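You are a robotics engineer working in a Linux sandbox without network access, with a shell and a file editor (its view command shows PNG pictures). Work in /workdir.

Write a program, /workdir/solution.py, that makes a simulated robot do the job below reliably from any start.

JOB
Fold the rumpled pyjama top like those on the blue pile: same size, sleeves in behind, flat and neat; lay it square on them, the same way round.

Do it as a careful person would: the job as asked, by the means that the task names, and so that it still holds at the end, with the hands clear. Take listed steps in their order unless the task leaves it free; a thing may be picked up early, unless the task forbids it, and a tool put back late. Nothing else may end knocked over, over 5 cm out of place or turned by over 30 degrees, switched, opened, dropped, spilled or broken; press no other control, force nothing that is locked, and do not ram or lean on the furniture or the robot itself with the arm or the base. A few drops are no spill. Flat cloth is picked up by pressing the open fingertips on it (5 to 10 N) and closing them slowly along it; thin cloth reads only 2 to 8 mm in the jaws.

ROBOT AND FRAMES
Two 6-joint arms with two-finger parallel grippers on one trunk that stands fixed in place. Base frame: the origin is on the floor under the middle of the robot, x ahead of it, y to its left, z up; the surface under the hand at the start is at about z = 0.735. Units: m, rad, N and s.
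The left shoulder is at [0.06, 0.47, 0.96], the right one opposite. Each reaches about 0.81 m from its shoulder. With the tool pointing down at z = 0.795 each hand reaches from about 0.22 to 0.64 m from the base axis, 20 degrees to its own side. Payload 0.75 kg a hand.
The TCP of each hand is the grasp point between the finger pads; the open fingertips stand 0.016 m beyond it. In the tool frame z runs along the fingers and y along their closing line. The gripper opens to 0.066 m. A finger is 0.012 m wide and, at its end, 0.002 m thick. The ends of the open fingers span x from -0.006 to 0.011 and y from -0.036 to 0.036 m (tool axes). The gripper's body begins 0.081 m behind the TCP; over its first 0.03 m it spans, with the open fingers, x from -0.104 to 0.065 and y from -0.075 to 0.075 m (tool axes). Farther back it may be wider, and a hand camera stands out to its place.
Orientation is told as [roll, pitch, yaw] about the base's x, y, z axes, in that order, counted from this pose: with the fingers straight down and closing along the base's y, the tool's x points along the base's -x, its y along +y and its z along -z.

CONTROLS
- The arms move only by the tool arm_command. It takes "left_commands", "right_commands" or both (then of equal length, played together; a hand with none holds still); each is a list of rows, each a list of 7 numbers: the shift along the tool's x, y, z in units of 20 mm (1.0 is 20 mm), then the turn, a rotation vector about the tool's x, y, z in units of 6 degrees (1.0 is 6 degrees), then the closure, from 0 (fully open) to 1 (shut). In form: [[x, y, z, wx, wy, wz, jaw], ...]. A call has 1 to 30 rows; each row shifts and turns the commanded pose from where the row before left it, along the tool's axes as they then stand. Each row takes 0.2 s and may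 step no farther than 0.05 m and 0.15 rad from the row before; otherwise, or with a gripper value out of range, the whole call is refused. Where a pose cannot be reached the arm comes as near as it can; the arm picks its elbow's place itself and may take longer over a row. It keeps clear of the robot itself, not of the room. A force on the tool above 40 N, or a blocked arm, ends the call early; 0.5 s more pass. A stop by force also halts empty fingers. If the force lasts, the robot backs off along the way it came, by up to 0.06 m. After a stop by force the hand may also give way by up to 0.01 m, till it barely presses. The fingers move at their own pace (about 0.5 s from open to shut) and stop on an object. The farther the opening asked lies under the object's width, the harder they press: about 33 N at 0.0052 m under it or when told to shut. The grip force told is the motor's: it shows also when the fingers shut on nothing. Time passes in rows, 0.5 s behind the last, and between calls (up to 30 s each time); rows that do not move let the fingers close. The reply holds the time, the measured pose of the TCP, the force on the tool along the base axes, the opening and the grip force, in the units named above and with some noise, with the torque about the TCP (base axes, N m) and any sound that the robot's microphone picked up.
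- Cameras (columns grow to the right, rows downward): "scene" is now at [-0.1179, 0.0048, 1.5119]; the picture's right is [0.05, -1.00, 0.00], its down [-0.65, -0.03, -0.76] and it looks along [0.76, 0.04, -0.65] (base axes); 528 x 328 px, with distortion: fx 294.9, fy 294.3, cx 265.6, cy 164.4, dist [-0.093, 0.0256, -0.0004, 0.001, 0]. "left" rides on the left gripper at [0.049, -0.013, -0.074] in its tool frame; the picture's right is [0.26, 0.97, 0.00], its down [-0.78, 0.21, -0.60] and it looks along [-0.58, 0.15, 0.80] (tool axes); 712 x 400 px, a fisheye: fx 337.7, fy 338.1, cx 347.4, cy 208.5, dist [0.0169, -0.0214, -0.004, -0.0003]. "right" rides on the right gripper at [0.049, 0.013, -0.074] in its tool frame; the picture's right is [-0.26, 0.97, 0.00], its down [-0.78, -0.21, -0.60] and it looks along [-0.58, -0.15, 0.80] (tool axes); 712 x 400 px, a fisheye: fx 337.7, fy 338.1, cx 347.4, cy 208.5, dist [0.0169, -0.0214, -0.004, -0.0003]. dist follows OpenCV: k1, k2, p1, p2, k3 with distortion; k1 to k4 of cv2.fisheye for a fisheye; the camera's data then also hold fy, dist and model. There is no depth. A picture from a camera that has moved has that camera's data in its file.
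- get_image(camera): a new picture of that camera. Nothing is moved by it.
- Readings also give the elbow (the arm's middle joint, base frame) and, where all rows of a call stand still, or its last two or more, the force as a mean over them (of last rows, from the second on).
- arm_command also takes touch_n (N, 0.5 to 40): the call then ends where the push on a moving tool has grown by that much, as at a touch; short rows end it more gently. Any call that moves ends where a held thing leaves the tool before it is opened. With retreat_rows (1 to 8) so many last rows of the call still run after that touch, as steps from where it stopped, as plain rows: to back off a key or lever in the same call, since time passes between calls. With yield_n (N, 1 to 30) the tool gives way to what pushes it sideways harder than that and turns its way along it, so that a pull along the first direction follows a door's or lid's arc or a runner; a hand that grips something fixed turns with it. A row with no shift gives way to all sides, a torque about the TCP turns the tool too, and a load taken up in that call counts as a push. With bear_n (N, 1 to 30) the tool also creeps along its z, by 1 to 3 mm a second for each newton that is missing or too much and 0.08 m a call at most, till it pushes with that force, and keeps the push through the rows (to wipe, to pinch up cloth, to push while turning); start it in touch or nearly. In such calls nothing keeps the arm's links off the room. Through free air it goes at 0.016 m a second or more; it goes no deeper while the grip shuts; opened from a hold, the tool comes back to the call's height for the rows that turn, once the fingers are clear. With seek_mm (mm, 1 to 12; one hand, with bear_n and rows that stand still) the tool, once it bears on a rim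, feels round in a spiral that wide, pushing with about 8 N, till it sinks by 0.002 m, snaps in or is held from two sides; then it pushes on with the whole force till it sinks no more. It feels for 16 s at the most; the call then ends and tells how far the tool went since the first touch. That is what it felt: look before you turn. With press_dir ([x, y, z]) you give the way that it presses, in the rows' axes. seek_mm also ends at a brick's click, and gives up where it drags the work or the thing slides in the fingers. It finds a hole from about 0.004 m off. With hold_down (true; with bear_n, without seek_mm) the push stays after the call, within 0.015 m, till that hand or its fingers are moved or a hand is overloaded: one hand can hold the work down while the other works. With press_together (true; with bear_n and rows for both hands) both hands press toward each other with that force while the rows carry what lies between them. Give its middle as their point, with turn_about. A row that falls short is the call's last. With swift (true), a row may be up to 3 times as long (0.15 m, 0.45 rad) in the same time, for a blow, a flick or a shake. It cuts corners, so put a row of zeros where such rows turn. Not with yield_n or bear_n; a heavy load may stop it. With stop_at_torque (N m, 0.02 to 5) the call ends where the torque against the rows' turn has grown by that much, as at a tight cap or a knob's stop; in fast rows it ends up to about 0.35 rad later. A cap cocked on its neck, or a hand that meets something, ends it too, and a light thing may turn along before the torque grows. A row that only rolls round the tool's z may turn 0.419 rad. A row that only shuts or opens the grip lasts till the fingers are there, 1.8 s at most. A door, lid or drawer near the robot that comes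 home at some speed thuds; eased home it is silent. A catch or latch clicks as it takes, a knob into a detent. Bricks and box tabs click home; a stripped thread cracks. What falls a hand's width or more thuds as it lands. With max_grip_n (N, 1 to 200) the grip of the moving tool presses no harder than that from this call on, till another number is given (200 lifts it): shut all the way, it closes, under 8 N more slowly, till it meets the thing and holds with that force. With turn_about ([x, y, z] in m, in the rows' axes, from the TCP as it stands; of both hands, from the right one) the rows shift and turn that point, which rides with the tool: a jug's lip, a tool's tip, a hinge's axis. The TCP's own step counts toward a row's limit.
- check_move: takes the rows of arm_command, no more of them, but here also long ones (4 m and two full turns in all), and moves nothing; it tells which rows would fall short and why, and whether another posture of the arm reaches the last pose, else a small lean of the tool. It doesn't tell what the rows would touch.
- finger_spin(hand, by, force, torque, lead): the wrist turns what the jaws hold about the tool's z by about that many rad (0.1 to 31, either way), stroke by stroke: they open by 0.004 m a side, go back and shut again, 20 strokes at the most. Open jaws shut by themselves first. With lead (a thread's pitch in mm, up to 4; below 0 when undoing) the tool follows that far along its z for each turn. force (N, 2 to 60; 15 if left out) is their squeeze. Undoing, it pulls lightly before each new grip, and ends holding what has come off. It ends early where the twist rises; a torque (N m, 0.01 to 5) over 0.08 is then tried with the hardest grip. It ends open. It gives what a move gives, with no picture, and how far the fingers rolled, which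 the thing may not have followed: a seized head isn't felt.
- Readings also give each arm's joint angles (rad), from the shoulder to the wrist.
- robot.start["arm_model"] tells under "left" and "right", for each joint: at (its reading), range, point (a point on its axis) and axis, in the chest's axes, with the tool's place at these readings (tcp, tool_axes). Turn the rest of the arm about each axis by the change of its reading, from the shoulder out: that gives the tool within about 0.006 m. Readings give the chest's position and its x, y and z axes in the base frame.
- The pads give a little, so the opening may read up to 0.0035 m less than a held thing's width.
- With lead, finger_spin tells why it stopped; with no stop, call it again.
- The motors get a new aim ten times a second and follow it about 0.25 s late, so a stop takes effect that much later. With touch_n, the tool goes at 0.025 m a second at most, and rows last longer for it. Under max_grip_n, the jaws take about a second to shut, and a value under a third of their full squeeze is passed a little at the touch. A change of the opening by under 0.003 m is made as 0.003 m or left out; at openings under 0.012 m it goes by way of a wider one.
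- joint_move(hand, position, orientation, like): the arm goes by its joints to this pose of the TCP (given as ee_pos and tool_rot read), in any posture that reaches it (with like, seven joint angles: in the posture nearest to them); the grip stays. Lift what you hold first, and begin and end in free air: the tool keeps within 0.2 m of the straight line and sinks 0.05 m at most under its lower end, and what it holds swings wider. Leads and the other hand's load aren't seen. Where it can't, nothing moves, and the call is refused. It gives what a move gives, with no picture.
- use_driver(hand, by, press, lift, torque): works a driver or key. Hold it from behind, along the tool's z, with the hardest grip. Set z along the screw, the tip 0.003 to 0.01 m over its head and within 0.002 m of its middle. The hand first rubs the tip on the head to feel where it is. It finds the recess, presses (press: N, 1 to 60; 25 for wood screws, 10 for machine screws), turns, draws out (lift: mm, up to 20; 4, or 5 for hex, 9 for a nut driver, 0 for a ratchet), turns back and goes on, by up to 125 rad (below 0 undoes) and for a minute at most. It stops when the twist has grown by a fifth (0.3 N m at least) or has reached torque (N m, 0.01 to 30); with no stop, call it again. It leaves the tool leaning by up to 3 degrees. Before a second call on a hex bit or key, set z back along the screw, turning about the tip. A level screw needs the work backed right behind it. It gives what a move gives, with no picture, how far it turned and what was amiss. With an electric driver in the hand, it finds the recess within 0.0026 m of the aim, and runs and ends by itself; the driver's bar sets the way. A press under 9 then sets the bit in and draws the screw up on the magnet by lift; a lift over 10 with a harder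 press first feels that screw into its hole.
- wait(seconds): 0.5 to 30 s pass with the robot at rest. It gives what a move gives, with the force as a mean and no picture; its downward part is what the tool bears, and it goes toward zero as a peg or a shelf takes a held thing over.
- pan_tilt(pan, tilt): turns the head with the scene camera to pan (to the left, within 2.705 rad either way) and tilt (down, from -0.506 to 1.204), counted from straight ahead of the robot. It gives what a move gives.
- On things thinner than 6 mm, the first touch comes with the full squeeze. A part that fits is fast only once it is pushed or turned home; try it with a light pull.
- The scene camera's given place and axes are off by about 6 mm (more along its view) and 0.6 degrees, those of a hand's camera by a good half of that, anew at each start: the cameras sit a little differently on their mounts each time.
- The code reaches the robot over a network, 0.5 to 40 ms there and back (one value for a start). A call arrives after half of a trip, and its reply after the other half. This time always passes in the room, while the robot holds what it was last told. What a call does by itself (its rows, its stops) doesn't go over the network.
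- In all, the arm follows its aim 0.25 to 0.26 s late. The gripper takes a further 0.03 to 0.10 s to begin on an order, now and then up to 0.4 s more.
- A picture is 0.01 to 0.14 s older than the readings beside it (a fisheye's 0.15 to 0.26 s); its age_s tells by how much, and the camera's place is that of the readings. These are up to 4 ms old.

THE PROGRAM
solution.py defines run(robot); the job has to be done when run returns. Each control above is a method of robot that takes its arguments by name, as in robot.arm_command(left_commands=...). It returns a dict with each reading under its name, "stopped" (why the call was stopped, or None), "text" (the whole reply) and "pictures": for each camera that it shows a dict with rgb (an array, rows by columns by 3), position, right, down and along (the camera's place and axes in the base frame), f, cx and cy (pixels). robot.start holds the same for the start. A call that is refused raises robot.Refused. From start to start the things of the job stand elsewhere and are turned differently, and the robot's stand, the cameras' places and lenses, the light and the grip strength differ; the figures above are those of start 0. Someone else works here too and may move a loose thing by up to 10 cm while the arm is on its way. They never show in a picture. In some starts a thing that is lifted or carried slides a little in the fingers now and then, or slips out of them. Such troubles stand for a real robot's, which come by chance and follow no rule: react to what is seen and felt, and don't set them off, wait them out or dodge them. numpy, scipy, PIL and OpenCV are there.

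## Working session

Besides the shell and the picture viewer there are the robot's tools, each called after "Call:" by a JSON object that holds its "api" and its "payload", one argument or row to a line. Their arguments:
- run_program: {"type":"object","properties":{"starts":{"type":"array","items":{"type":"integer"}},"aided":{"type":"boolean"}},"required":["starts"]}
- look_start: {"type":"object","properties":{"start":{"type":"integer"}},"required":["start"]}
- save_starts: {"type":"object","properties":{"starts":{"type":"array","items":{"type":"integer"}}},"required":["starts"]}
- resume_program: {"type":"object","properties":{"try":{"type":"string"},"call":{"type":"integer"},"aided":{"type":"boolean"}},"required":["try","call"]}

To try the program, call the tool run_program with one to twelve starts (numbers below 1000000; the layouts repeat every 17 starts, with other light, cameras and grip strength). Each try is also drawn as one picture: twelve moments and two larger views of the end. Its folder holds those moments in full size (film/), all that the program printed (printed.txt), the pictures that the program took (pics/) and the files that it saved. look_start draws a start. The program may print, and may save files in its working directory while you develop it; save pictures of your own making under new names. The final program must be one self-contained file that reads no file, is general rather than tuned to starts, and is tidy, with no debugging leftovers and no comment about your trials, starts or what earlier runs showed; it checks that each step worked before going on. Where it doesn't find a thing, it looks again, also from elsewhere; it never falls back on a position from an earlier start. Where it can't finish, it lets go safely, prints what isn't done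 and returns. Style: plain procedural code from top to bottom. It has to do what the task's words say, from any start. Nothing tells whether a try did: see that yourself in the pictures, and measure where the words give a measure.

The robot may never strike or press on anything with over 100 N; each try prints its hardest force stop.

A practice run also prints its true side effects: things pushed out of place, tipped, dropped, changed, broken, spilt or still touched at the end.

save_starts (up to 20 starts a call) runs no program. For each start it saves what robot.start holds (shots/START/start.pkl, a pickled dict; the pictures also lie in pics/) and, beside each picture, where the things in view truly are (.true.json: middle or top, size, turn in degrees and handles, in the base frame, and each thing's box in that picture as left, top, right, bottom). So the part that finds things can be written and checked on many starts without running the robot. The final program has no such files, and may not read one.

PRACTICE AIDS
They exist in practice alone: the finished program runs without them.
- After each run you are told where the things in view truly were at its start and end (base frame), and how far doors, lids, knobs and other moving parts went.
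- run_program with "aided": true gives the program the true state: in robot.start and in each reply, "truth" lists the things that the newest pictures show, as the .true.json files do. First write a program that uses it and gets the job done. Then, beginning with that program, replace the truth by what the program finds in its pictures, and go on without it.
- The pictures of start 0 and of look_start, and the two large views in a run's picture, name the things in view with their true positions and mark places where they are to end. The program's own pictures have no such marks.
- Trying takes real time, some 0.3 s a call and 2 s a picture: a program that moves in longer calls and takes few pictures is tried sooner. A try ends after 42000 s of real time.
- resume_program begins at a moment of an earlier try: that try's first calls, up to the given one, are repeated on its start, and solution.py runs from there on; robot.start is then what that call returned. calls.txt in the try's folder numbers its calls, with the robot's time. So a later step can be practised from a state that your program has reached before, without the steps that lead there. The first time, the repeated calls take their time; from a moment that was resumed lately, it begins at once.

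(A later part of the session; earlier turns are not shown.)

```bash
cd /workdir/dev; cat p1_core.py p2_table.py p2_zfit.py
```

```text
"""Spread a rumpled pyjama top, fold it like those on the pile and lay it on them."""
import cv2
import numpy as np
from scipy import ndimage, optimize
from scipy.spatial.transform import Rotation

HANDS = ("left", "right")
SIDE = {"left": 1.0, "right": -1.0}
OTHER = {"left": "right", "right": "left"}
SHOULDER = {"left": np.array([0.06, 0.47, 0.96]), "right": np.array([0.06, -0.47, 0.96])}
TOOL_DOWN = np.diag([-1.0, 1.0, -1.0])
UP = np.array([0.0, 0.0, 1.0])
FINGERTIP = np.array([0.0025, 0.0, 0.016])      # between the ends of the fingers, in the tool's axes
TOOL_LENGTH = 0.2       # wrist to TCP
ARM_LENGTH = 0.606      # shoulder to wrist
WRIST_REACH = 0.588     # the same with the elbow still a little bent
TCP_REACH = 0.765
MOST_ROLL = 2.88        # of the last joint
CHEST_FRONT = 0.25      # the hands have to stay ahead of this
FULL_OPENING = 0.066
TABLE_Z = 0.735

CELL = 0.002            # the map of the table: rows run along x, columns along y
MAP_X = np.arange(0.16, 0.92, CELL)
MAP_Y = np.arange(-0.50, 0.66, CELL)
MAP_XY = np.stack(np.meshgrid(MAP_X, MAP_Y, indexing="ij"), axis=-1)

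state = {}


# ---------------------------------------------------------------- geometry

def unit(v):
    return np.asarray(v, float) / (np.linalg.norm(v) + 1e-12)


def heading(v):
    return np.arctan2(v[1], v[0])


def direction(angle):
    return np.array([np.cos(angle), np.sin(angle)])


def wrap(angle):
    return (angle + np.pi) % (2 * np.pi) - np.pi


def at(xy, z):
    return np.array([xy[0], xy[1], z])


def arm_heading(hand, point):
    return heading(np.asarray(point)[:2] - SHOULDER[hand][:2])


def tool_axes(hand, point, angles):
    """The tool's axes from its outward tilt, sideways lean and twist, all counted from the arm's own plane."""
    tilt, lean, twist = angles
    turn = Rotation.from_euler("z", arm_heading(hand, point)) * Rotation.from_euler("YXZ", [-tilt, lean, twist])
    return turn.as_matrix() @ TOOL_DOWN


def tool_angles(hand, point, axes):
    turn = Rotation.from_euler("z", -arm_heading(hand, point)) * Rotation.from_matrix(axes @ TOOL_DOWN)
    return turn.as_euler("YXZ") * [-1, 1, 1]


def posture(hand, point, tilt, lean):
    """Distance from the shoulder to the wrist, and how far the wrist bends down from the forearm."""
    offset = point - SHOULDER[hand]
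    out = np.hypot(np.hypot(offset[0], offset[1]) - TOOL_LENGTH * np.sin(tilt) * np.cos(lean), TOOL_LENGTH * np.sin(lean))
    rise = offset[2] + TOOL_LENGTH * np.cos(tilt) * np.cos(lean)
    stretch = np.hypot(out, rise)
    forearm = np.arctan2(rise, out) - np.arccos(np.minimum(stretch / ARM_LENGTH, 1.0))
    return stretch, forearm + np.pi / 2 - tilt


def within_reach(hand, point, angles):
    """The nearest pose in which the elbow and the wrist are not nearly straight and the wrist is not wound up."""
    offset = point - SHOULDER[hand]
    point = SHOULDER[hand] + offset * min(1.0, TCP_REACH / np.linalg.norm(offset))
    tilts = np.arange(-0.9, 2.3, 0.002)
    for lean in np.linspace(angles[1], 0.0, 41):
        stretch, bend = posture(hand, point, tilts, lean)
        fine = tilts[(stretch <= WRIST_REACH) & (np.hypot(bend, lean) >= 0.25) & (bend >= 0) & (bend <= 2.1)]
        if len(fine):
            break
    tilt = np.clip(angles[0], fine[0], fine[-1])
    bend = posture(hand, point, tilt, lean)[1]
    wound = np.arctan2(np.sin(lean) * np.cos(bend), np.sin(bend)) + lean / 2
    return point, np.array([tilt, lean, np.clip(angles[2], -MOST_ROLL - wound, MOST_ROLL - wound)])


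def tilted(tilt):
    return np.array([tilt, 0.0, 0.0])


def leaning(hand, point, yaw, lean):
    """The angles of a tool that is turned by yaw and whose fingers then lean along a level vector, by its length."""
    turn = Rotation.from_rotvec([lean[1], -lean[0], 0.0]) * Rotation.from_euler("z", yaw)
    return tool_angles(hand, point, turn.as_matrix() @ TOOL_DOWN)


# ---------------------------------------------------------------- motion

def measured(hand):
    reading = state["reading"]
    turn = Rotation.from_euler("xyz", reading[hand + "_tool_rot"]).as_matrix()
    return np.array(reading[hand + "_ee_pos"]), turn @ TOOL_DOWN


def aim_as_measured(hand):
    point, axes = measured(hand)
    state["aim"][hand] = (point, tool_angles(hand, point, axes))


def place(hand):
    return state["aim"][hand][0]


def angles_of(hand):
    return state["aim"][hand][1]


def holding(hand, thickness=0.0006):
    return state["jaw"][hand] == 1.0 and thickness < state["reading"][hand + "_width"] < 0.025


def closure(opening):
    return 1.0 - opening / FULL_OPENING


def arm_angles(hand, point, angles):
    """How steeply the upper arm rises, and how much more steeply the forearm does."""
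    wrist = point - TOOL_LENGTH * tool_axes(hand, point, angles)[:, 2] - SHOULDER[hand]
    half_bend = np.arccos(min(np.linalg.norm(wrist) / ARM_LENGTH, 1.0))
    return np.array([np.arctan2(wrist[2], np.hypot(wrist[0], wrist[1])) + half_bend, -2 * half_bend])


def with_lead(hand, point, angles):
    """The pose to command for this one: the shoulder and the elbow sag, and lag by their friction the way they turn."""
    axes, (upper, bend), ways = tool_axes(hand, point, angles), arm_angles(hand, point, angles), state["ways"][hand]
    ahead = at(direction(arm_heading(hand, point - TOOL_LENGTH * axes[:, 2])), 0.0)
    out = ARM_LENGTH / 2 * (np.cos(upper) + np.cos(upper + bend))
    elbow = SHOULDER[hand] + ARM_LENGTH / 2 * (np.cos(upper) * ahead + np.sin(upper) * UP)
    for joint, lead in ((elbow, 0.007 + 0.01 * ways[1]), (SHOULDER[hand], 0.058 * out - 0.007 + (0.012 + 0.022 * out) * ways[0])):
        turn = Rotation.from_rotvec(lead * np.cross(ahead, UP)).as_matrix()
        point, axes = joint + turn @ (point - joint), turn @ axes
    return point, axes


def rows_for(paths, pressing):
    """The rows that take the hands through their paths; a step that the lead makes too long is split."""
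    rows = {hand: [] for hand in paths}
    for waypoints in zip(*paths.values()):
        steps = {}
        for hand, (point, angles, jaw) in zip(paths, waypoints):
            start, axes = with_lead(hand, *state["aim"][hand])
            if not pressing:
                turning = arm_angles(hand, point, angles) - arm_angles(hand, *state["aim"][hand])
                state["ways"][hand] = np.clip(state["ways"][hand] + turning / 0.003, -1, 1)
            state["aim"][hand], state["jaw"][hand] = (point, angles), jaw
            end, end_axes = with_lead(hand, point, angles)
            steps[hand] = axes.T @ (end - start), Rotation.from_matrix(axes.T @ end_axes).as_rotvec()
        parts = 1 + int(max(max(np.linalg.norm(shift) / 0.0499, np.linalg.norm(turn) / 0.149) for shift, turn in steps.values()))
        for hand, (shift, turn) in steps.items():
            for part in range(parts):
                row = np.hstack([Rotation.from_rotvec(-turn * part / parts).apply(shift) / 0.02, turn / np.radians(6)]) / parts
                rows[hand].append(row.tolist() + [float(state["jaw"][hand])])
    return rows


def play(paths, **options):
    """Run through the (point, angles, closure) of the hands' paths, a row for each; True if all were run."""
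    rows = rows_for(paths, "bear_n" in options)
    for first in range(0, max(map(len, rows.values())), 30):
        commands = {hand + "_commands": rows[hand][first:first + 30] for hand in paths}
        reply = state["reading"] = state["robot"].arm_command(**commands, **options)
        if reply["stopped"] or "out of reach" in reply["text"]:
            for hand in paths:
                aim_as_measured(hand)
                state["ways"][hand] = np.full(2, -0.8)      # no lead: the commanded pose is now the measured one
            return False
    if "bear_n" in options:
        for hand in paths:
            state["aim"][hand] = (at(place(hand), measured(hand)[0][2]), angles_of(hand))
    return True


def follow(*legs, step=0.047, rest=0, **options):
    """Move through waypoints; each leg maps a hand to (point, angles) or (point, angles, closure)."""
    hands = [hand for hand in HANDS if any(hand in leg for leg in legs)]
    last = {hand: np.hstack([*state["aim"][hand], state["jaw"][hand]]) for hand in hands}
    paths = {hand: [] for hand in hands}
    for leg in legs:
        fine, effort = {}, np.zeros(60)
        for hand in hands:
            goal = last[hand].copy()
            if hand in leg:
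                goal[:4 + len(leg[hand])] = np.hstack(leg[hand])
            fine[hand] = np.linspace(last[hand], goal, 61)
            for row in fine[hand][1:]:
                row[:3], row[3:6] = within_reach(hand, row[:3], row[3:6])
            turns = Rotation.from_matrix([tool_axes(hand, row[:3], row[3:6]) for row in fine[hand]])
            effort = np.max([effort, np.linalg.norm(np.diff(fine[hand][:, :3], axis=0), axis=1) / step,
                             (turns[:-1].inv() * turns[1:]).magnitude() / 0.135], axis=0)
            last[hand] = fine[hand][-1]
        effort = np.append(0.0, np.cumsum(effort + 1e-6))
        for mark in np.linspace(0, effort[-1], int(np.ceil(effort[-1])) + 1)[1:]:
            for hand in hands:
                row = np.array([np.interp(mark, effort, column) for column in fine[hand].T])
                paths[hand].append((row[:3], row[3:6], float(np.clip(row[6], 0, 1))))
    return play({hand: path + path[-1:] * rest for hand, path in paths.items()}, **options)


def take_bearings(hands):
    """Count the next moves from where the hands have really come to rest."""
    for hand in hands:
        state["aim"][hand] = (measured(hand)[0], angles_of(hand))


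def settle(hands):
    """Move on by what the hands still lack of their aims."""
    goals = {hand: state["aim"][hand] for hand in hands}
    take_bearings(hands)
    if max(np.linalg.norm(place(hand) - goals[hand][0]) for hand in hands) > 0.004:
        follow(goals)


def rise(hands, height):
    """Go up; a stop on the way is only the joints' friction, so go on after it."""
    goals = {hand: (place(hand) + height * UP, angles_of(hand)) for hand in hands}
    if not follow(goals):
        follow(goals)


def set_jaws(hands, *closures, **options):
    """One row for each closure, with the hands standing still."""
    return play({hand: [(*state["aim"][hand], jaw) for jaw in closures] for hand in hands}, **options)


def parked(hand):
    return np.array([0.24, SIDE[hand] * 0.50, 1.03]), tilted(0.3), 0.0


def park():
    for _ in range(3):
        if all(np.linalg.norm(place(hand) - parked(hand)[0]) < 0.04 for hand in HANDS):
            return
        follow({hand: parked(hand) for hand in HANDS}, rest=1)
        for hand in HANDS:
            aim_as_measured(hand)


def turn_head(pan, tilt):
    if state.get("head") != (pan, tilt):
        state["reading"] = state["robot"].pan_tilt(pan=pan, tilt=tilt)
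        state["head"] = (pan, tilt)


# ---------------------------------------------------------------- pictures

def picture(camera):
    pic = dict(state["robot"].get_image(camera=camera)["pictures"][camera])
    pic["camera"] = camera
    if camera == "scene":
        pic["given"] = dict(pic)
        pic = remounted(pic, state["mount"])
    return pic


def remounted(pic, error):
    """The picture with its camera turned and shifted on its mount."""
    axes = camera_axes(pic["given"])
    right, down, along = Rotation.from_rotvec(error[:3]).as_matrix() @ axes
    return dict(pic, right=right, down=down, along=along, position=pic["given"]["position"] + error[3:] @ axes)


def add_sighting(pic, seen, found):
    """Correct the scene camera's mount with a point that it saw at one place and a hand found at another."""
    state["sightings"].append((pic, project(pic, seen), found))

    def misfit(error):
        pixels = [(project(remounted(view, error), point) - pixel) / 1.5 for view, pixel, point in state["sightings"]]
        return np.hstack([*pixels, error[:3] / 0.012, error[3:] / 0.007])
    state["mount"] = optimize.least_squares(misfit, state["mount"], loss="soft_l1", x_scale=0.01).x


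def camera_axes(pic):
    return np.stack([pic["right"], pic["down"], pic["along"]])


def project(pic, points):
    """Pixels (column, row) of points in the base frame."""
    local = (np.asarray(points, float) - pic["position"]) @ camera_axes(pic).T
    x, y, z = local[..., 0], local[..., 1], local[..., 2]
    k = pic["dist"]
    if pic["model"] == "fisheye":
        radius = np.hypot(x, y) + 1e-9
        angle = np.minimum(np.arctan2(radius, z), 1.4)
        scale = angle * (1 + k[0] * angle ** 2 + k[1] * angle ** 4 + k[2] * angle ** 6 + k[3] * angle ** 8) / radius
        u, v = x * scale, y * scale
    else:
        x, y = x / np.maximum(z, 1e-3), y / np.maximum(z, 1e-3)
        r2 = np.minimum(x * x + y * y, 2.0)
        scale = 1 + k[0] * r2 + k[1] * r2 ** 2 + k[4] * r2 ** 3
        u = x * scale + 2 * k[2] * x * y + k[3] * (r2 + 2 * x * x)
        v = y * scale + k[2] * (r2 + 2 * y * y) + 2 * k[3] * x * y
    return np.stack([pic["f"] * u + pic["cx"], pic["fy"] * v + pic["cy"]], axis=-1)


def rays(pic, pixels):
    """Unit directions in the base frame through pixels (column, row)."""
    lens = np.array([[pic["f"], 0, pic["cx"]], [0, pic["fy"], pic["cy"]], [0, 0, 1.0]])
    undistort = cv2.fisheye.undistortPoints if pic["model"] == "fisheye" else cv2.undistortPoints
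    flat = undistort(np.asarray(pixels, float).reshape(-1, 1, 2), lens, np.asarray(pic["dist"], float))[:, 0]
    result = np.column_stack([flat, np.ones(len(flat))]) @ camera_axes(pic)
    return result / np.linalg.norm(result, axis=1, keepdims=True)


def sample(pic, image, points, outside=0.0):
    """The image's values at the pixels of an array of points."""
    pixels = project(pic, points).astype(np.float32)
    shape = pixels.shape[:-1]
    pixels = pixels.reshape(shape[0], -1, 2)
    values = cv2.remap(image.astype(np.float32), pixels[..., 0], pixels[..., 1], cv2.INTER_LINEAR,
                       borderValue=outside)
    return values.reshape(shape + image.shape[2:])


def map_points(z):
    return np.dstack([MAP_XY, np.full(MAP_XY.shape[:2], z)])


def hues(pic):
    """Blue against red and against green, as logarithms, and the brightness."""
    rgb = cv2.GaussianBlur(pic["rgb"].astype(np.float32), (0, 0), 0.7 if pic["camera"] == "scene" else 1.3) + 4
    return np.log(rgb[..., 2] / rgb[..., 0]), np.log(rgb[..., 2] / rgb[..., 1]), rgb.mean(axis=2)


def learn_table_colour(pic):
    """Each camera has its own colour cast; the bare table serves as its grey card."""
    values = sample(pic, np.dstack(hues(pic)), map_points(TABLE_Z)[80:280:3, 130:500:3]).reshape(-1, 3)
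    values = values[values[:, 2] > 0.6 * np.percentile(values[:, 2], 90)]
    warm = values[values[:, 0] < np.percentile(values[:, 0], 20) + 0.12]
    state["cast"][pic["camera"]] = np.median(warm[:, :2], axis=0)


def blueness(pic):
    """About 0 on the table, the wall and the mat, 0.5 on the cloth's outline and 1 on the cloth."""
    red, green, _ = hues(pic)
    cast = state["cast"][pic["camera"]]
    return np.minimum((red - cast[0]) / 0.92, (green - cast[1] - 0.05) / 0.43)


def lit_pixels(pic):
    """All but the robot's own black parts and deep shade."""
    light = hues(pic)[2]
    return ndimage.binary_erosion(light > 0.28 * np.percentile(light, 90), iterations=1 if pic["camera"] == "scene" else 4)


def cloth_pixels(pic):
    blue = blueness(pic)
    sure = ndimage.binary_opening(blue > 0.68, np.ones((2, 2)))
    shaded = ndimage.binary_opening(blue > 0.46, np.ones((3, 3)))
    return ndimage.binary_dilation(sure, iterations=25, mask=shaded)


def largest(mask):
    labels, count = ndimage.label(mask)
    return labels == 1 + np.argmax(np.bincount(labels.ravel())[1:]) if count else mask


# ---------------------------------------------------------------- the table and the pile

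PILE_SIZE = np.array([0.229, 0.189])    # along and across a folded top
PILE_TOP = TABLE_Z + 0.042
THICKNESS = 0.013                       # of the freshly folded top


def pile_top():
    return PILE_TOP + THICKNESS * state["stacked"]


def table_picture(pan=0.1):
    turn_head(pan, 0.85)
    return picture("scene")


def cloth_map(pic, z):
    """Where the plane at height z looks blue, prints and creases included."""
    points = map_points(z)
    blue = sample(pic, blueness(pic), points)
    sure = ndimage.binary_opening(blue > 0.72, np.ones((3, 3))) & (MAP_XY[..., 0] > state.get("edge", 0.0) - 0.03)
    mask = ndimage.binary_dilation(sure, iterations=6, mask=blue > 0.52)
    holes, count = ndimage.label(ndimage.binary_fill_holes(mask) & ~mask)
    small = np.bincount(holes.ravel()) < 0.007 / CELL ** 2
    return mask | (small[holes] & (holes > 0)), blue


def print_map(mask, blue):
    """The pale print within the cloth."""
    return ndimage.binary_erosion(mask, iterations=5) & (blue < 0.62)


def find_front_edge(pic):
    red, _, light = (sample(pic, layer, map_points(TABLE_Z))[:, 140:330] for layer in hues(pic))
    bare = (np.abs(red - state["cast"]["scene"][0]) < 0.2) & (light > 0.5 * np.median(light))
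    return MAP_X[np.argmax(bare.mean(axis=1) > 0.5)]


def box_coordinates(centre, angle, points=MAP_XY):
    offset = points - centre
    return offset @ direction(angle), offset @ direction(angle + np.pi / 2)


def beyond_folded_top(along, across):
    return np.maximum(np.abs(along) - PILE_SIZE[0] / 2, np.abs(across) - PILE_SIZE[1] / 2)


def find_pile(pic, near=None):
    """Middle of the pile's top and the heading of its collar: a blue rectangle with the print on one half."""
    mask, blue = cloth_map(pic, pile_top())
    layers = [layer[::2, ::2].astype(np.float32) for layer in (mask, print_map(mask, blue))]
    grid = np.stack(np.meshgrid(*[np.arange(-45, 46) * 2 * CELL] * 2, indexing="ij"), axis=-1)
    best = (-np.inf,)
    angles, allowed = np.radians(np.arange(0, 360, 5)), 1.0
    if near:
        angles = near["angle"] + np.radians(np.arange(-30, 31, 1.5))
        allowed = np.linalg.norm(MAP_XY[::2, ::2] - near["centre"], axis=-1) < 0.12
    for angle in angles:
        along, across = box_coordinates(0.0, angle, grid)
        outside = beyond_folded_top(along, across)
        rim, band = (outside < 0) & (outside > -0.025), (outside > 0.008) & (outside < 0.03)
        spot = np.abs(along + 0.05) + np.abs(across) < 0.05
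        kernels = rim / rim.sum() - band / band.sum(), spot / spot.sum()
        score = allowed * sum(cv2.filter2D(layer, -1, kernel.astype(np.float32), borderType=cv2.BORDER_CONSTANT)
                              for layer, kernel in zip(layers, kernels))
        row, column = np.unravel_index(score.argmax(), score.shape)
        best = max(best, (score.max(), MAP_X[2 * row], MAP_Y[2 * column], wrap(angle)))
    return {"score": best[0], "centre": np.array(best[1:3]), "angle": best[3]}


def pile_shadow(pic, pile, z, margin):
    """The part of the plane at height z that the pile hides from the camera."""
    hidden = np.zeros(MAP_XY.shape[:2], bool)
    eye = pic["position"]
    for level in np.linspace(TABLE_Z, pile_top(), 4):
        seen = eye[:2] + (MAP_XY - eye[:2]) * (eye[2] - level) / (eye[2] - z)
        hidden |= beyond_folded_top(*box_coordinates(pile["centre"], pile["angle"], seen)) < margin
    return hidden


def find_right_limit(pic):
    """The left end of the small things that stand to the right: they differ sharply from their surroundings."""
    light = np.clip(sample(pic, hues(pic)[2], map_points(TABLE_Z)), 0, 255).astype(np.uint8)
    around = cv2.medianBlur(light, 21).astype(float)
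    busy = ndimage.uniform_filter((np.abs(light - around) > 0.2 * around).astype(float), 7) > 0.3
    busy &= ~ndimage.binary_dilation(cloth_map(pic, TABLE_Z)[0], iterations=12)
    busy &= (np.abs(MAP_XY[..., 0] - state["edge"] - 0.22) < 0.2) & (MAP_XY[..., 1] < 0)
    return max(MAP_XY[busy][:, 1], default=MAP_Y[0])


def locate_pile(pic):
    """Look for the pile near its last place, then anywhere; True if it was found."""
    for near in (state["pile"], None):
        pile = find_pile(pic, near)
        note('pile', pile)
        if pile["score"] > 0.8:
            state["pile"] = pile
            return True
    return False


def survey(thickness=0.004):
    """With the hands out of the way, look at the table: the picture, the outline of the loose top and its print."""
    park()
    z = TABLE_Z + 0.001 + thickness / 2
    for pan in (0.1, 0.4, -0.2):
        pic = table_picture(pan)
        first = remounted(state.setdefault("first_picture", pic), state["mount"])
        state["edge"] = max(find_front_edge(first), CHEST_FRONT)
        if not locate_pile(pic) and not state["pile"]:
            continue
        mask, blue = cloth_map(pic, TABLE_Z + thickness)
        mask &= cloth_map(pic, TABLE_Z + 0.002)[0]
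        hidden = pile_shadow(pic, state["pile"], z, 0.012)
        mask = largest(ndimage.binary_opening(mask & ~hidden, np.ones((3, 3))))
        if state["stacked"] or mask.sum() * CELL ** 2 > 0.008:
            corners = PILE_SIZE / 2 * [[1, 1], [1, -1], [-1, 1], [-1, -1]] @ direction(np.pi / 2 - state["pile"]["angle"])
            state["lane"] = (find_right_limit(first), state["pile"]["centre"][1] + corners.min())
            return {"pic": pic, "mask": mask, "print": print_map(mask, blue), "hidden": hidden, "z": z}
    return None


# ---------------------------------------------------------------- the shape of the top

LENGTH, BODY, FOLD_LINE = 0.42, 0.155, PILE_SIZE[1] / 2      # BODY and FOLD_LINE are counted from the middle
COLLAR_RIGHT = -np.pi / 2
NEAR, FAR = -1, 1       # the sides of a top whose collar points to the right
PRINT_SPOT = (0.0, -0.152)
# One half of the outline, as (to the left, toward the collar) from the nape, with the name of the stretch before it.
OPEN_SHAPE = [((0.0, 0.0), ""), ((0.03, 0.002), "neck"), ((0.05, 0.012), "neck"), ((0.065, 0.0), "neck"),
              ((0.145, -0.036), "shoulder"), ((0.245, -0.098), "sleeve"), ((0.193, -0.178), "sleeve"),
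              ((BODY, -0.165), "sleeve"), ((BODY, -LENGTH), "side"), ((0.0, -LENGTH), "hem")]
STRIP_SHAPE = OPEN_SHAPE[:4] + [((FOLD_LINE, -0.014), "shoulder"), ((FOLD_LINE, -LENGTH), "side"), ((0.0, -LENGTH), "hem")]


def on_top(fit, points):
    """Table positions of points given as (to the left, toward the collar) from the nape."""
    axes = np.stack([direction(fit["angle"] + np.pi / 2), direction(fit["angle"])])
    return fit["nape"] + (np.asarray(points) * fit["scale"]) @ axes


def in_top(fit, points):
    along, across = box_coordinates(fit["nape"], fit["angle"], points)
    return np.stack([across, along], axis=-1) / fit["scale"]


def lookup(layer, points):
    cells = (np.asarray(points) - MAP_XY[0, 0]) / CELL
    return ndimage.map_coordinates(np.asarray(layer, float), np.moveaxis(cells, -1, 0), order=1, mode="nearest")


def depth_in(mask):
    """The distance from the outline: above 0 inside, below 0 outside."""
    return CELL * ndimage.gaussian_filter(ndimage.distance_transform_edt(mask) - ndimage.distance_transform_edt(~mask), 1)


def half_shape(side, folded):
    return STRIP_SHAPE if side in folded else OPEN_SHAPE


def outline_samples(folded):
    """Points along the outline of a top with these sides folded in, their outward normals and their (name, side)."""
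    points, normals, names = [], [], []
    for side in (1, -1):
        shape = half_shape(side, folded)
        for (start, _), (end, name) in zip(shape, shape[1:]):
            edge = np.subtract(end, start)
            count = int(np.ceil(np.linalg.norm(edge) / 0.008))
            for share in (np.arange(count) + 0.5) / count:
                points.append((start + share * edge) * [side, 1])
                normals.append(unit([-edge[1], edge[0]]) * [side, 1])
                names.append((name, side))
    return np.array(points), np.array(normals), names


def rough_fits(mask, folded, angles):
    """The best place of the shape for each angle, as (score, angle, nape)."""
    polygon = [(side * a, b + 0.2) for side in (1, -1) for (a, b), _ in half_shape(side, folded)[::side]]
    image, step = mask[::2, ::2].astype(np.float32), 2 * CELL
    for angle in angles:
        corners = on_top({"nape": 0.0, "angle": angle, "scale": 1.0}, polygon) / step + 75
        inside = cv2.fillPoly(np.zeros((151, 151), np.uint8), [np.round(corners[:, ::-1]).astype(np.int32)], 1)
        depth = ndimage.distance_transform_edt(inside) - ndimage.distance_transform_edt(1 - inside)
        kernel = np.clip(depth / 2, -1, 1) * np.clip(2 - np.abs(depth) / 3, 0, 1) + 0.3 * inside
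        score = cv2.filter2D(image, -1, kernel.astype(np.float32), borderType=cv2.BORDER_CONSTANT)
        row, column = np.unravel_index(score.argmax(), score.shape)
        yield score.max(), angle, MAP_XY[2 * row, 2 * column] + 0.2 * direction(angle)


def fit_top(mask, folded=(), near_angle=None):
    """Where the top lies, and for each (name, side) how much of that stretch of its outline shows."""
    angles = np.radians(np.arange(0, 360, 5)) if near_angle is None else near_angle + np.radians(np.arange(-30, 31, 5))
    depth = depth_in(mask)
    points, normals, names = outline_samples(folded)

    def as_fit(values):
        return {"nape": values[:2], "angle": values[2], "scale": 1 + [0.02, 0.06] * np.tanh(values[3:])}

    def showing(values, tolerance):
        inner, rim, outer = (lookup(depth, on_top(as_fit(values), points + way * normals)) for way in (-0.008, 0, 0.008))
        return (np.abs(rim) < tolerance) & (inner - outer > 0.009)

    fits = []
    for _, angle, nape in sorted(rough_fits(mask, folded, angles), key=lambda fit: -fit[0])[:6]:
        values = np.array([*nape, angle, 0.0, 0.0])
        for tolerance in (0.02, 0.012, 0.008):
            rim = points[showing(values, tolerance)]
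            values = optimize.least_squares(
                lambda v: np.hstack([lookup(depth, on_top(as_fit(v), rim)) / 0.004, 2 * v[3:]]),
                values, loss="soft_l1", x_scale=[0.01, 0.01, 0.05, 1, 1], max_nfev=15).x
        shown = showing(values, np.array([0.022 if name == "side" else 0.013 for name, _ in names]))
        parts = {part: np.mean([seen for seen, name in zip(shown, names) if name == part]) for part in set(names)}
        fits.append(dict(as_fit(values), score=showing(values, 0.008).mean(), shows=parts))
    return max(fits, key=lambda fit: fit["score"])


def way_out(mask, inner, angle):
    """How far it is from a spot on the cloth to its outline, along a heading."""
    along, across = box_coordinates(inner, angle, MAP_XY[mask])
    return np.median([np.max(along[np.abs(across - way) < 0.003], initial=-0.1) for way in np.linspace(-0.012, 0.012, 5)])


def tip_of(mask, way, radius=0.035):
    """The cloth's farthest point in a direction, and the middle of the cloth around that point."""
    cloth = MAP_XY[mask]
    tip = cloth[np.argmax(cloth @ way)]
    return tip, cloth[np.linalg.norm(cloth - tip, axis=1) < radius].mean(axis=0)


def face_up(view, fit):
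    near = np.linalg.norm(in_top(fit, MAP_XY[view["print"]]) - PRINT_SPOT, axis=1) < 0.05
    return near.sum() * CELL ** 2 > 0.0004
```

```bash
cd /workdir/dev; cat p3_air.py p4_pinch.py
```

```text
# ---------------------------------------------------------------- shaking out the heap

REACHING = tilted(1.25)


def hang_pose(hand, z):
    return np.array([0.4, 0.05 if hand == "left" else -0.1, z]), tilted(1.4)


def ready_pose(hand, z):
    return np.array([0.38, SIDE[hand] * 0.16, z]), tilted(1.1), 0.0


def grab(hand, spot, z):
    """Shut the fingers on loose cloth with their tips at this height and lift it a little; True if they hold it."""
    point = at(spot, z + FINGERTIP[2])
    angles = within_reach(hand, point + 0.05 * UP, tilted(0.0))[1]
    follow({hand: (point + 0.13 * UP, angles)}, {hand: (point + 0.03 * UP, angles)}, {hand: (point, angles)})
    set_jaws([hand], 0.35, 0.7, 1.0)
    rise([hand], 0.15)
    if not holding(hand):
        set_jaws([hand], 0.0)
    return holding(hand)


def pick_heap():
    """Take a shallow hold in the middle of whatever lies there; the hand that has it, or None."""
    for height in (0.027, 0.01, 0.001):
        view = survey(0.006 + height)
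        if view is None:
            continue
        depth = ndimage.distance_transform_edt(view["mask"])
        spot = MAP_XY[np.unravel_index(depth.argmax(), depth.shape)]
        hand = "left" if np.linalg.norm(spot - SHOULDER["left"][:2]) < 0.7 or spot[1] > 0 else "right"
        if grab(hand, spot, TABLE_Z + height):
            follow({hand: hang_pose(hand, 1.4), OTHER[hand]: ready_pose(OTHER[hand], 1.12)})
            return hand
    return None


def before_pile(pic, points, margin):
    """Which points the camera sees with the pile behind them."""
    eye, pile = pic["position"], state["pile"]
    behind = eye[:2] + (points - eye)[..., :2] * (eye[2] - PILE_TOP) / np.maximum(eye[2] - points[..., 2:], 0.001)
    return beyond_folded_top(*box_coordinates(pile["centre"], pile["angle"], behind)) < margin


def lowest_in_scene(holder):
    """Roughly where the lower end of what hangs from the hand is; None if nothing shows."""
    turn_head(0.0, 0.52)
    pic = picture("scene")
    drop, aside = np.meshgrid(np.arange(0, 0.66, 0.002), np.arange(-0.14, 0.14, 0.002), indexing="ij")
    grid = measured(holder)[0] + np.dstack([np.zeros(drop.shape), aside, -drop])
    blue = ndimage.binary_closing(sample(pic, cloth_pixels(pic), grid) > 0.5, iterations=4)
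    labels, _ = ndimage.label(blue & ~before_pile(pic, grid, 0.06))
    upper = labels[20:80]
    if not upper.any():
        return None
    cloth = labels == np.bincount(upper[upper > 0]).argmax()
    last = np.flatnonzero(cloth.any(axis=1))[-1]
    return at(grid[last - 3:last + 1][cloth[last - 3:last + 1]].mean(axis=0), grid[last, 0, 2])


def lowest_from_hand(hand, tip, back, under, width, height):
    """Point the fingers at the tip, or so far under it; the camera's place, and the lowest cloth in a window there."""
    point = tip
    for _ in range(3):
        point = tip - under * UP - back * tool_axes(hand, *within_reach(hand, point, REACHING))[:, 2]
    follow({hand: (at(point, max(point[2], 0.86)), REACHING, 0.0)}, rest=1)
    pic = picture(hand)
    up, across = np.meshgrid(np.arange(-height, height, 0.001), np.arange(-width, width, 0.001), indexing="ij")
    grid = tip + up[..., None] * UP + across[..., None] * np.cross(UP, unit((tip - pic["position"]) * [1, 1, 0]))
    red, green, light = hues(pic)
    red, green = red - state["cast"][hand][0], green - state["cast"][hand][1]
    blue = ndimage.binary_opening((red > 0.42) & (green > 0.36 * red) & (light > 11), np.ones((5, 5)))
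    labels, _ = ndimage.label((sample(pic, blue, grid) > 0.5) & ~before_pile(pic, grid, 0.13))
    cloth = (np.bincount(labels.ravel()) > 60)[labels] & (labels > 0)
    if not cloth.any():
        return pic["position"], None
    first = np.argmax(cloth.any(axis=1))
    low = cloth & (up < up[first, 0] + 0.012)
    labels, _ = ndimage.label(low)
    end = grid[labels == labels[first].max()]
    return pic["position"], at(end.mean(axis=0), grid[first, 0, 2])


def find_lowest(holder):
    """The lowest tip of what hangs from the holder, as the free hand sees it from above, from below and from close by."""
    hand, tip = OTHER[holder], lowest_in_scene(holder)
    if tip is None or not holding(holder):
        return None
    for _ in range(4):
        upper, seen = lowest_from_hand(hand, tip, 0.13, -0.005, 0.13, 0.1)
        level, tip = tip[2], tip + 0.1 * UP if seen is None else seen
        if abs(tip[2] - level) < 0.025:
            break
    else:
        return None
    lower, seen = lowest_from_hand(hand, tip, 0.1, 0.06, 0.035, 0.055)
    if seen is not None:
        share = np.linalg.lstsq(np.column_stack([tip - upper, lower - seen]), lower - upper, rcond=None)[0][0]
        tip = upper + np.clip(share, 0.6, 1.55) * (tip - upper)
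    seen = lowest_from_hand(hand, tip, 0.05, 0.01, 0.025, 0.03)[1]
    return tip if seen is None else seen


def hands_apart():
    return np.linalg.norm(measured("left")[0] - measured("right")[0])


def take_lowest(holder):
    """With the free hand, take the lowest tip of what hangs from the holder; the length between them, or None."""
    hand = OTHER[holder]
    for depth, beyond in ((0.024, -0.006), (0.03, -0.02), (0.036, 0.006)):
        state["reading"] = state["robot"].wait(seconds=1.0)
        tip = find_lowest(holder)
        if tip is None:
            return None
        grip = tip + depth * UP + beyond * measured(hand)[1][:, 2]
        take_bearings([hand])
        follow({hand: (grip - (depth + 0.016) * UP, REACHING)}, {hand: (grip, REACHING)}, step=0.03)
        settle([hand])
        set_jaws([hand], 1.0)
        if holding(hand):
            return hands_apart()
        follow({hand: (grip - 0.05 * UP, REACHING, 0.0)}, {hand: ready_pose(hand, grip[2] - 0.03)})
    return None


def abreast(x, y, z, gap, tilt):
    """Both hands side by side, gap apart."""
    return {hand: (np.array([x, y + SIDE[hand] * gap / 2, z]), tilted(tilt)) for hand in HANDS}


def hand_over(giver, length):
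    """Let go with one hand, so that the cloth swings down clear of the other and then hangs from it."""
    taker = OTHER[giver]
    follow(abreast(0.43, 0.0, 1.3, 0.85 * length, 1.3))
    set_jaws([giver], 0.0)
    follow({giver: (place(giver) + [-0.04, SIDE[giver] * 0.08, 0.0], angles_of(giver))},
           {giver: ready_pose(giver, 1.08), taker: hang_pose(taker, 1.5)})
    return taker


def sleeve_hand():
    """Which hand has a sleeve, if the top hangs flat between that sleeve and the opposite corner of the hem."""
    turn_head(0.0, 0.52)
    pic = picture("scene")
    held = {hand: measured(hand)[0] for hand in HANDS}
    middle = (held["left"] + held["right"]) / 2
    drop, y = MAP_XY[..., 0] - 0.3, MAP_XY[..., 1]
    plane = np.dstack([np.full(y.shape, middle[0] + 0.02), y, middle[2] - drop])
    mask = ndimage.binary_fill_holes(sample(pic, cloth_pixels(pic), plane) > 0.5)
    fit = fit_top(largest(mask & (drop < 0.38) & (y < held["left"][1]) & (y > held["right"][1])))
    note('hanging', fit['score'], fit['nape'], np.degrees(fit['angle']))
    hand = "left" if fit["nape"][1] > middle[1] else "right"
    return hand if fit["score"] > 0.27 and abs(wrap(fit["angle"] - SIDE[hand] * np.pi / 4)) < 0.3 else None


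def let_go(back=0.0):
    """Open both hands, draw the fingers back along their length and rise."""
    set_jaws(HANDS, 0.5)
    if back:
        follow({hand: (place(hand) - back * measured(hand)[1][:, 2], angles_of(hand)) for hand in HANDS}, step=0.025)
    rise(HANDS, 0.09 - back)


def lay_diagonally(gap):
    """Draw the stretched top onto the table toward the robot, with the hem to the left and the sleeve to the right."""
    right, left = state["lane"]
    sleeve = np.array([max(state["edge"] - 0.04, CHEST_FRONT), right + 0.01])
    slant = np.arcsin(np.clip((left - 0.02 - sleeve[1]) / gap, 0.7, 0.86))
    ends = {"left": sleeve + gap * direction(slant), "right": sleeve}
    follow(*[{hand: (at(end + way * direction(slant - np.pi / 2), TABLE_Z + height), tilted(tilt)) for hand, end in ends.items()}
             for way, height, tilt in ((0.32, 0.35, 1.1), (0.05, 0.075, 0.35), (0.0, 0.045, 0.0))])
    let_go()


def put_down():
    """Lower whatever the hands hold onto the free part of the table and let go."""
    holders = [hand for hand in HANDS if holding(hand)]
    if holders:
        poses = abreast(state["edge"] + 0.17, np.mean(state["lane"]), TABLE_Z + 0.1,
                        min(hands_apart(), 0.3) * (len(holders) - 1), 0.5)
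        follow({hand: (at(pose[0], max(place(hand)[2], 1.1)), tilted(0.9)) if hand in holders else parked(hand)
                for hand, pose in poses.items()}, {hand: poses[hand] for hand in holders})
        set_jaws(holders, 0.0)
        rise(holders, 0.12)


def spread_heap():
    """Hang the top from its lowest tips in turn till it is held across its diagonal, and lay it down so."""
    holder = pick_heap()
    for _ in range(5 if holder else 0):
        length = take_lowest(holder)
        if length is None:
            break
        if length > 0.38:
            follow(abreast(0.5, -0.04, 1.22, min(length + 0.06, 0.495), 1.2), rest=2)
            if not all(holding(hand) for hand in HANDS):
                break
            sleeve = sleeve_hand() if hands_apart() > 0.425 else None
            if sleeve == "right":
                lay_diagonally(hands_apart() + 0.012)
                return True
            if sleeve == "left":        # the wrong way round: leave the hem on top for the left hand to find
                hand_over("left", length)
                break
        holder = hand_over(holder, length)
    put_down()
    return False


# ---------------------------------------------------------------- pinching cloth off the table

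WIGGLE = 0.0012         # a row that only shuts the grip would wait for the fingers
PRESS_DRIFT = 0.003     # the soft arm gives way outward when it presses
TWO_LAYERS, BOTH_HALVES = 0.0022, 0.0048    # the least that these read in the jaws, pinched into a ridge


def tip_pose(hand, spot, height, yaw, lean):
    """The pose that puts the fingertips at this height over the spot, leaning more than asked if it has to."""
    tips, lean = at(spot, TABLE_Z + height), np.array(lean, float)
    point = tips + FINGERTIP[2] * UP
    while (unit(lean) @ direction(arm_heading(hand, tips)) > 0.65 and np.linalg.norm(lean) < 0.75 + 2 * height
           and posture(hand, point, *leaning(hand, tips, yaw, lean)[:2])[0] > WRIST_REACH):
        lean += 0.02 * unit(lean)
    angles = within_reach(hand, point, leaning(hand, tips, yaw, lean))[1]
    return tips - tool_axes(hand, tips, angles) @ FINGERTIP, angles


def plan_grip(hand, spot, closing, opening, leeway, facing=None, dip=0.0):
    """The most upright grip that closes along a heading, the fingertip on that side lower by the angle `dip`; or None."""
    point, radial = at(spot, TABLE_Z + 0.035), arm_heading(hand, spot)
    facing = radial if facing is None else facing
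    grips = []
    for miss in np.linspace(-leeway, leeway, 11):
        yaw, out = facing + wrap(2 * (closing + np.pi / 2 - facing)) / 2 + miss, direction(closing + miss)
        for pitch in np.arange(0.0, 0.75, 0.02) * np.sign(np.cos(yaw - radial)):
            lean = pitch * direction(yaw) - dip * out
            if posture(hand, point, *leaning(hand, point, yaw, lean)[:2])[0] < WRIST_REACH - 0.008:
                grips.append({"spot": np.array(spot), "yaw": yaw, "lean": lean, "out": out, "dip": dip,
                              "opening": opening, "cost": pitch ** 2 + miss ** 2})
                break
    return min(grips, key=lambda grip: grip["cost"], default=None)


def plan_edge_grip(hand, inner, out, opening, leeway, facing=None, dip=0.0):
    """A grip with one fingertip on the inner spot and the other beyond the cloth's edge, toward the heading `out`."""
    grip = plan_grip(hand, inner + opening / 2 * direction(out), out, opening, leeway, facing, dip)
    return grip and dict(grip, spot=inner + opening / 2 * grip["out"], inner=inner)


def grip_pose(hand, grip, height, shift=0.0):
    return tip_pose(hand, grip["spot"] + shift, height, grip["yaw"], grip["lean"])


def find_again(pic, view, spot, expected=(0.0, 0.0), span=35):
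    """How far from its place in the view a picture shows the cloth around a spot (within span mm of the expected)."""
    wide = np.stack(np.meshgrid(*[np.arange(-85 - span, 86 + span) * 0.001] * 2, indexing="ij"), axis=-1)
    near = wide[span:-span, span:-span]
    points = np.dstack([spot + expected + near, np.full(near.shape[:2], view["z"])])
    blue = sample(pic, blueness(pic), points)
    usable = (sample(pic, lit_pixels(pic), points) > 0.9) & (points[..., 0] > state["edge"] + 0.01)
    usable &= lookup(ndimage.binary_dilation(view["hidden"], iterations=8), points[..., :2]) < 0.5
    seen = usable * ((blue > 0.6) * 1.0 - (blue < 0.25)) * np.exp(-(near ** 2).sum(axis=-1) / 0.08 ** 2)
    known = np.clip(lookup(depth_in(view["mask"]), spot + wide) / 0.004, -1, 1)
    shifts = wide[85:-85, 85:-85]
    score = cv2.matchTemplate(known.astype(np.float32), seen.astype(np.float32), cv2.TM_CCORR)
    score -= 300 * ((shifts / (0.001 * span)) ** 2).sum(axis=-1)
    best = np.unravel_index(score.argmax(), score.shape)
    return expected - shifts[best] if score[best] > 0.75 * np.abs(seen).sum() else None


def hover(grips, view):
    """Bring the hands over their spots and correct these with the hands' own cameras; False if the cloth has moved."""
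    follow({hand: (*grip_pose(hand, grip, 0.13), closure(grip["opening"])) for hand, grip in grips.items()},
           {hand: grip_pose(hand, grip, 0.045) for hand, grip in grips.items()}, rest=1)
    for hand, grip in grips.items():
        grip["offset"] = find_again(picture(hand), view, grip["spot"])
        if grip["offset"] is None:
            return False
        add_sighting(view["pic"], at(grip["spot"], view["z"]), at(grip["spot"] + grip["offset"], view["z"]))
        grip["spot"] = grip["spot"] + grip["offset"]
    take_bearings(grips)
    return True


def press_and_close(grips, z):
    """Set the open fingertips down on cloth at height z, press and close them slowly."""
    short = {hand: -PRESS_DRIFT * direction(arm_heading(hand, grip["spot"])) for hand, grip in grips.items()}
    follow(*[{hand: (*grip_pose(hand, grip, z - TABLE_Z + height, short[hand]), closure(grip["opening"]))
              for hand, grip in grips.items()} for height in (0.028, -0.001)], step=0.016)
    shares = [1.0] * 5 + [0.86, 0.72, 0.58, 0.44, 0.3, 0.0]
    paths = {hand: [(place(hand) + WIGGLE * measured(hand)[1][:, 0] * (share < 1 and row % 2)
                     - (1 - share) * grip["opening"] / 2 * grip["dip"] * UP, angles_of(hand), closure(share * grip["opening"]))
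                    for row, share in enumerate(shares)] for hand, grip in grips.items()}
    down = unit(sum(-measured(hand)[1][2] for hand in grips))
    if not play(paths, bear_n=7.0, press_dir=[float(v) for v in down]):
        set_jaws(grips, 1.0)


def pinch(grips, view, wanted=TWO_LAYERS, needed=0.0006):
    """Pinch the cloth with both hands, once more where less than wanted is caught; rise again if it is less than needed."""
    if None not in grips.values() and hover(grips, view):
        press_and_close(grips, view["z"])
        lacking = {hand: grip for hand, grip in grips.items() if not holding(hand, wanted)}
        if lacking:
            follow({hand: (place(hand) + 0.003 * UP, angles_of(hand), closure(0.015)) for hand in lacking})
            press_and_close(lacking, view["z"])
        if all(holding(hand, needed) for hand in HANDS):
            for hand, grip in grips.items():
                grip["spot"] = (measured(hand)[0] + measured(hand)[1] @ FINGERTIP)[:2]
            return True
    let_go()
    return False


def wipe_off(ways):
    """Loosen the grip and move on, so that the held ends slip out and are wiped flat; then rise."""
    follow({hand: (place(hand) + at(0.002 * way, 0.0), angles_of(hand), closure(0.016)) for hand, way in ways.items()},
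           {hand: (place(hand) + at(0.004 * way, 0.0), angles_of(hand)) for hand, way in ways.items()},
           {hand: (place(hand) + at(0.04 * way, 0.0), angles_of(hand)) for hand, way in ways.items()}, step=0.014)
    rise(ways, 0.1)
```

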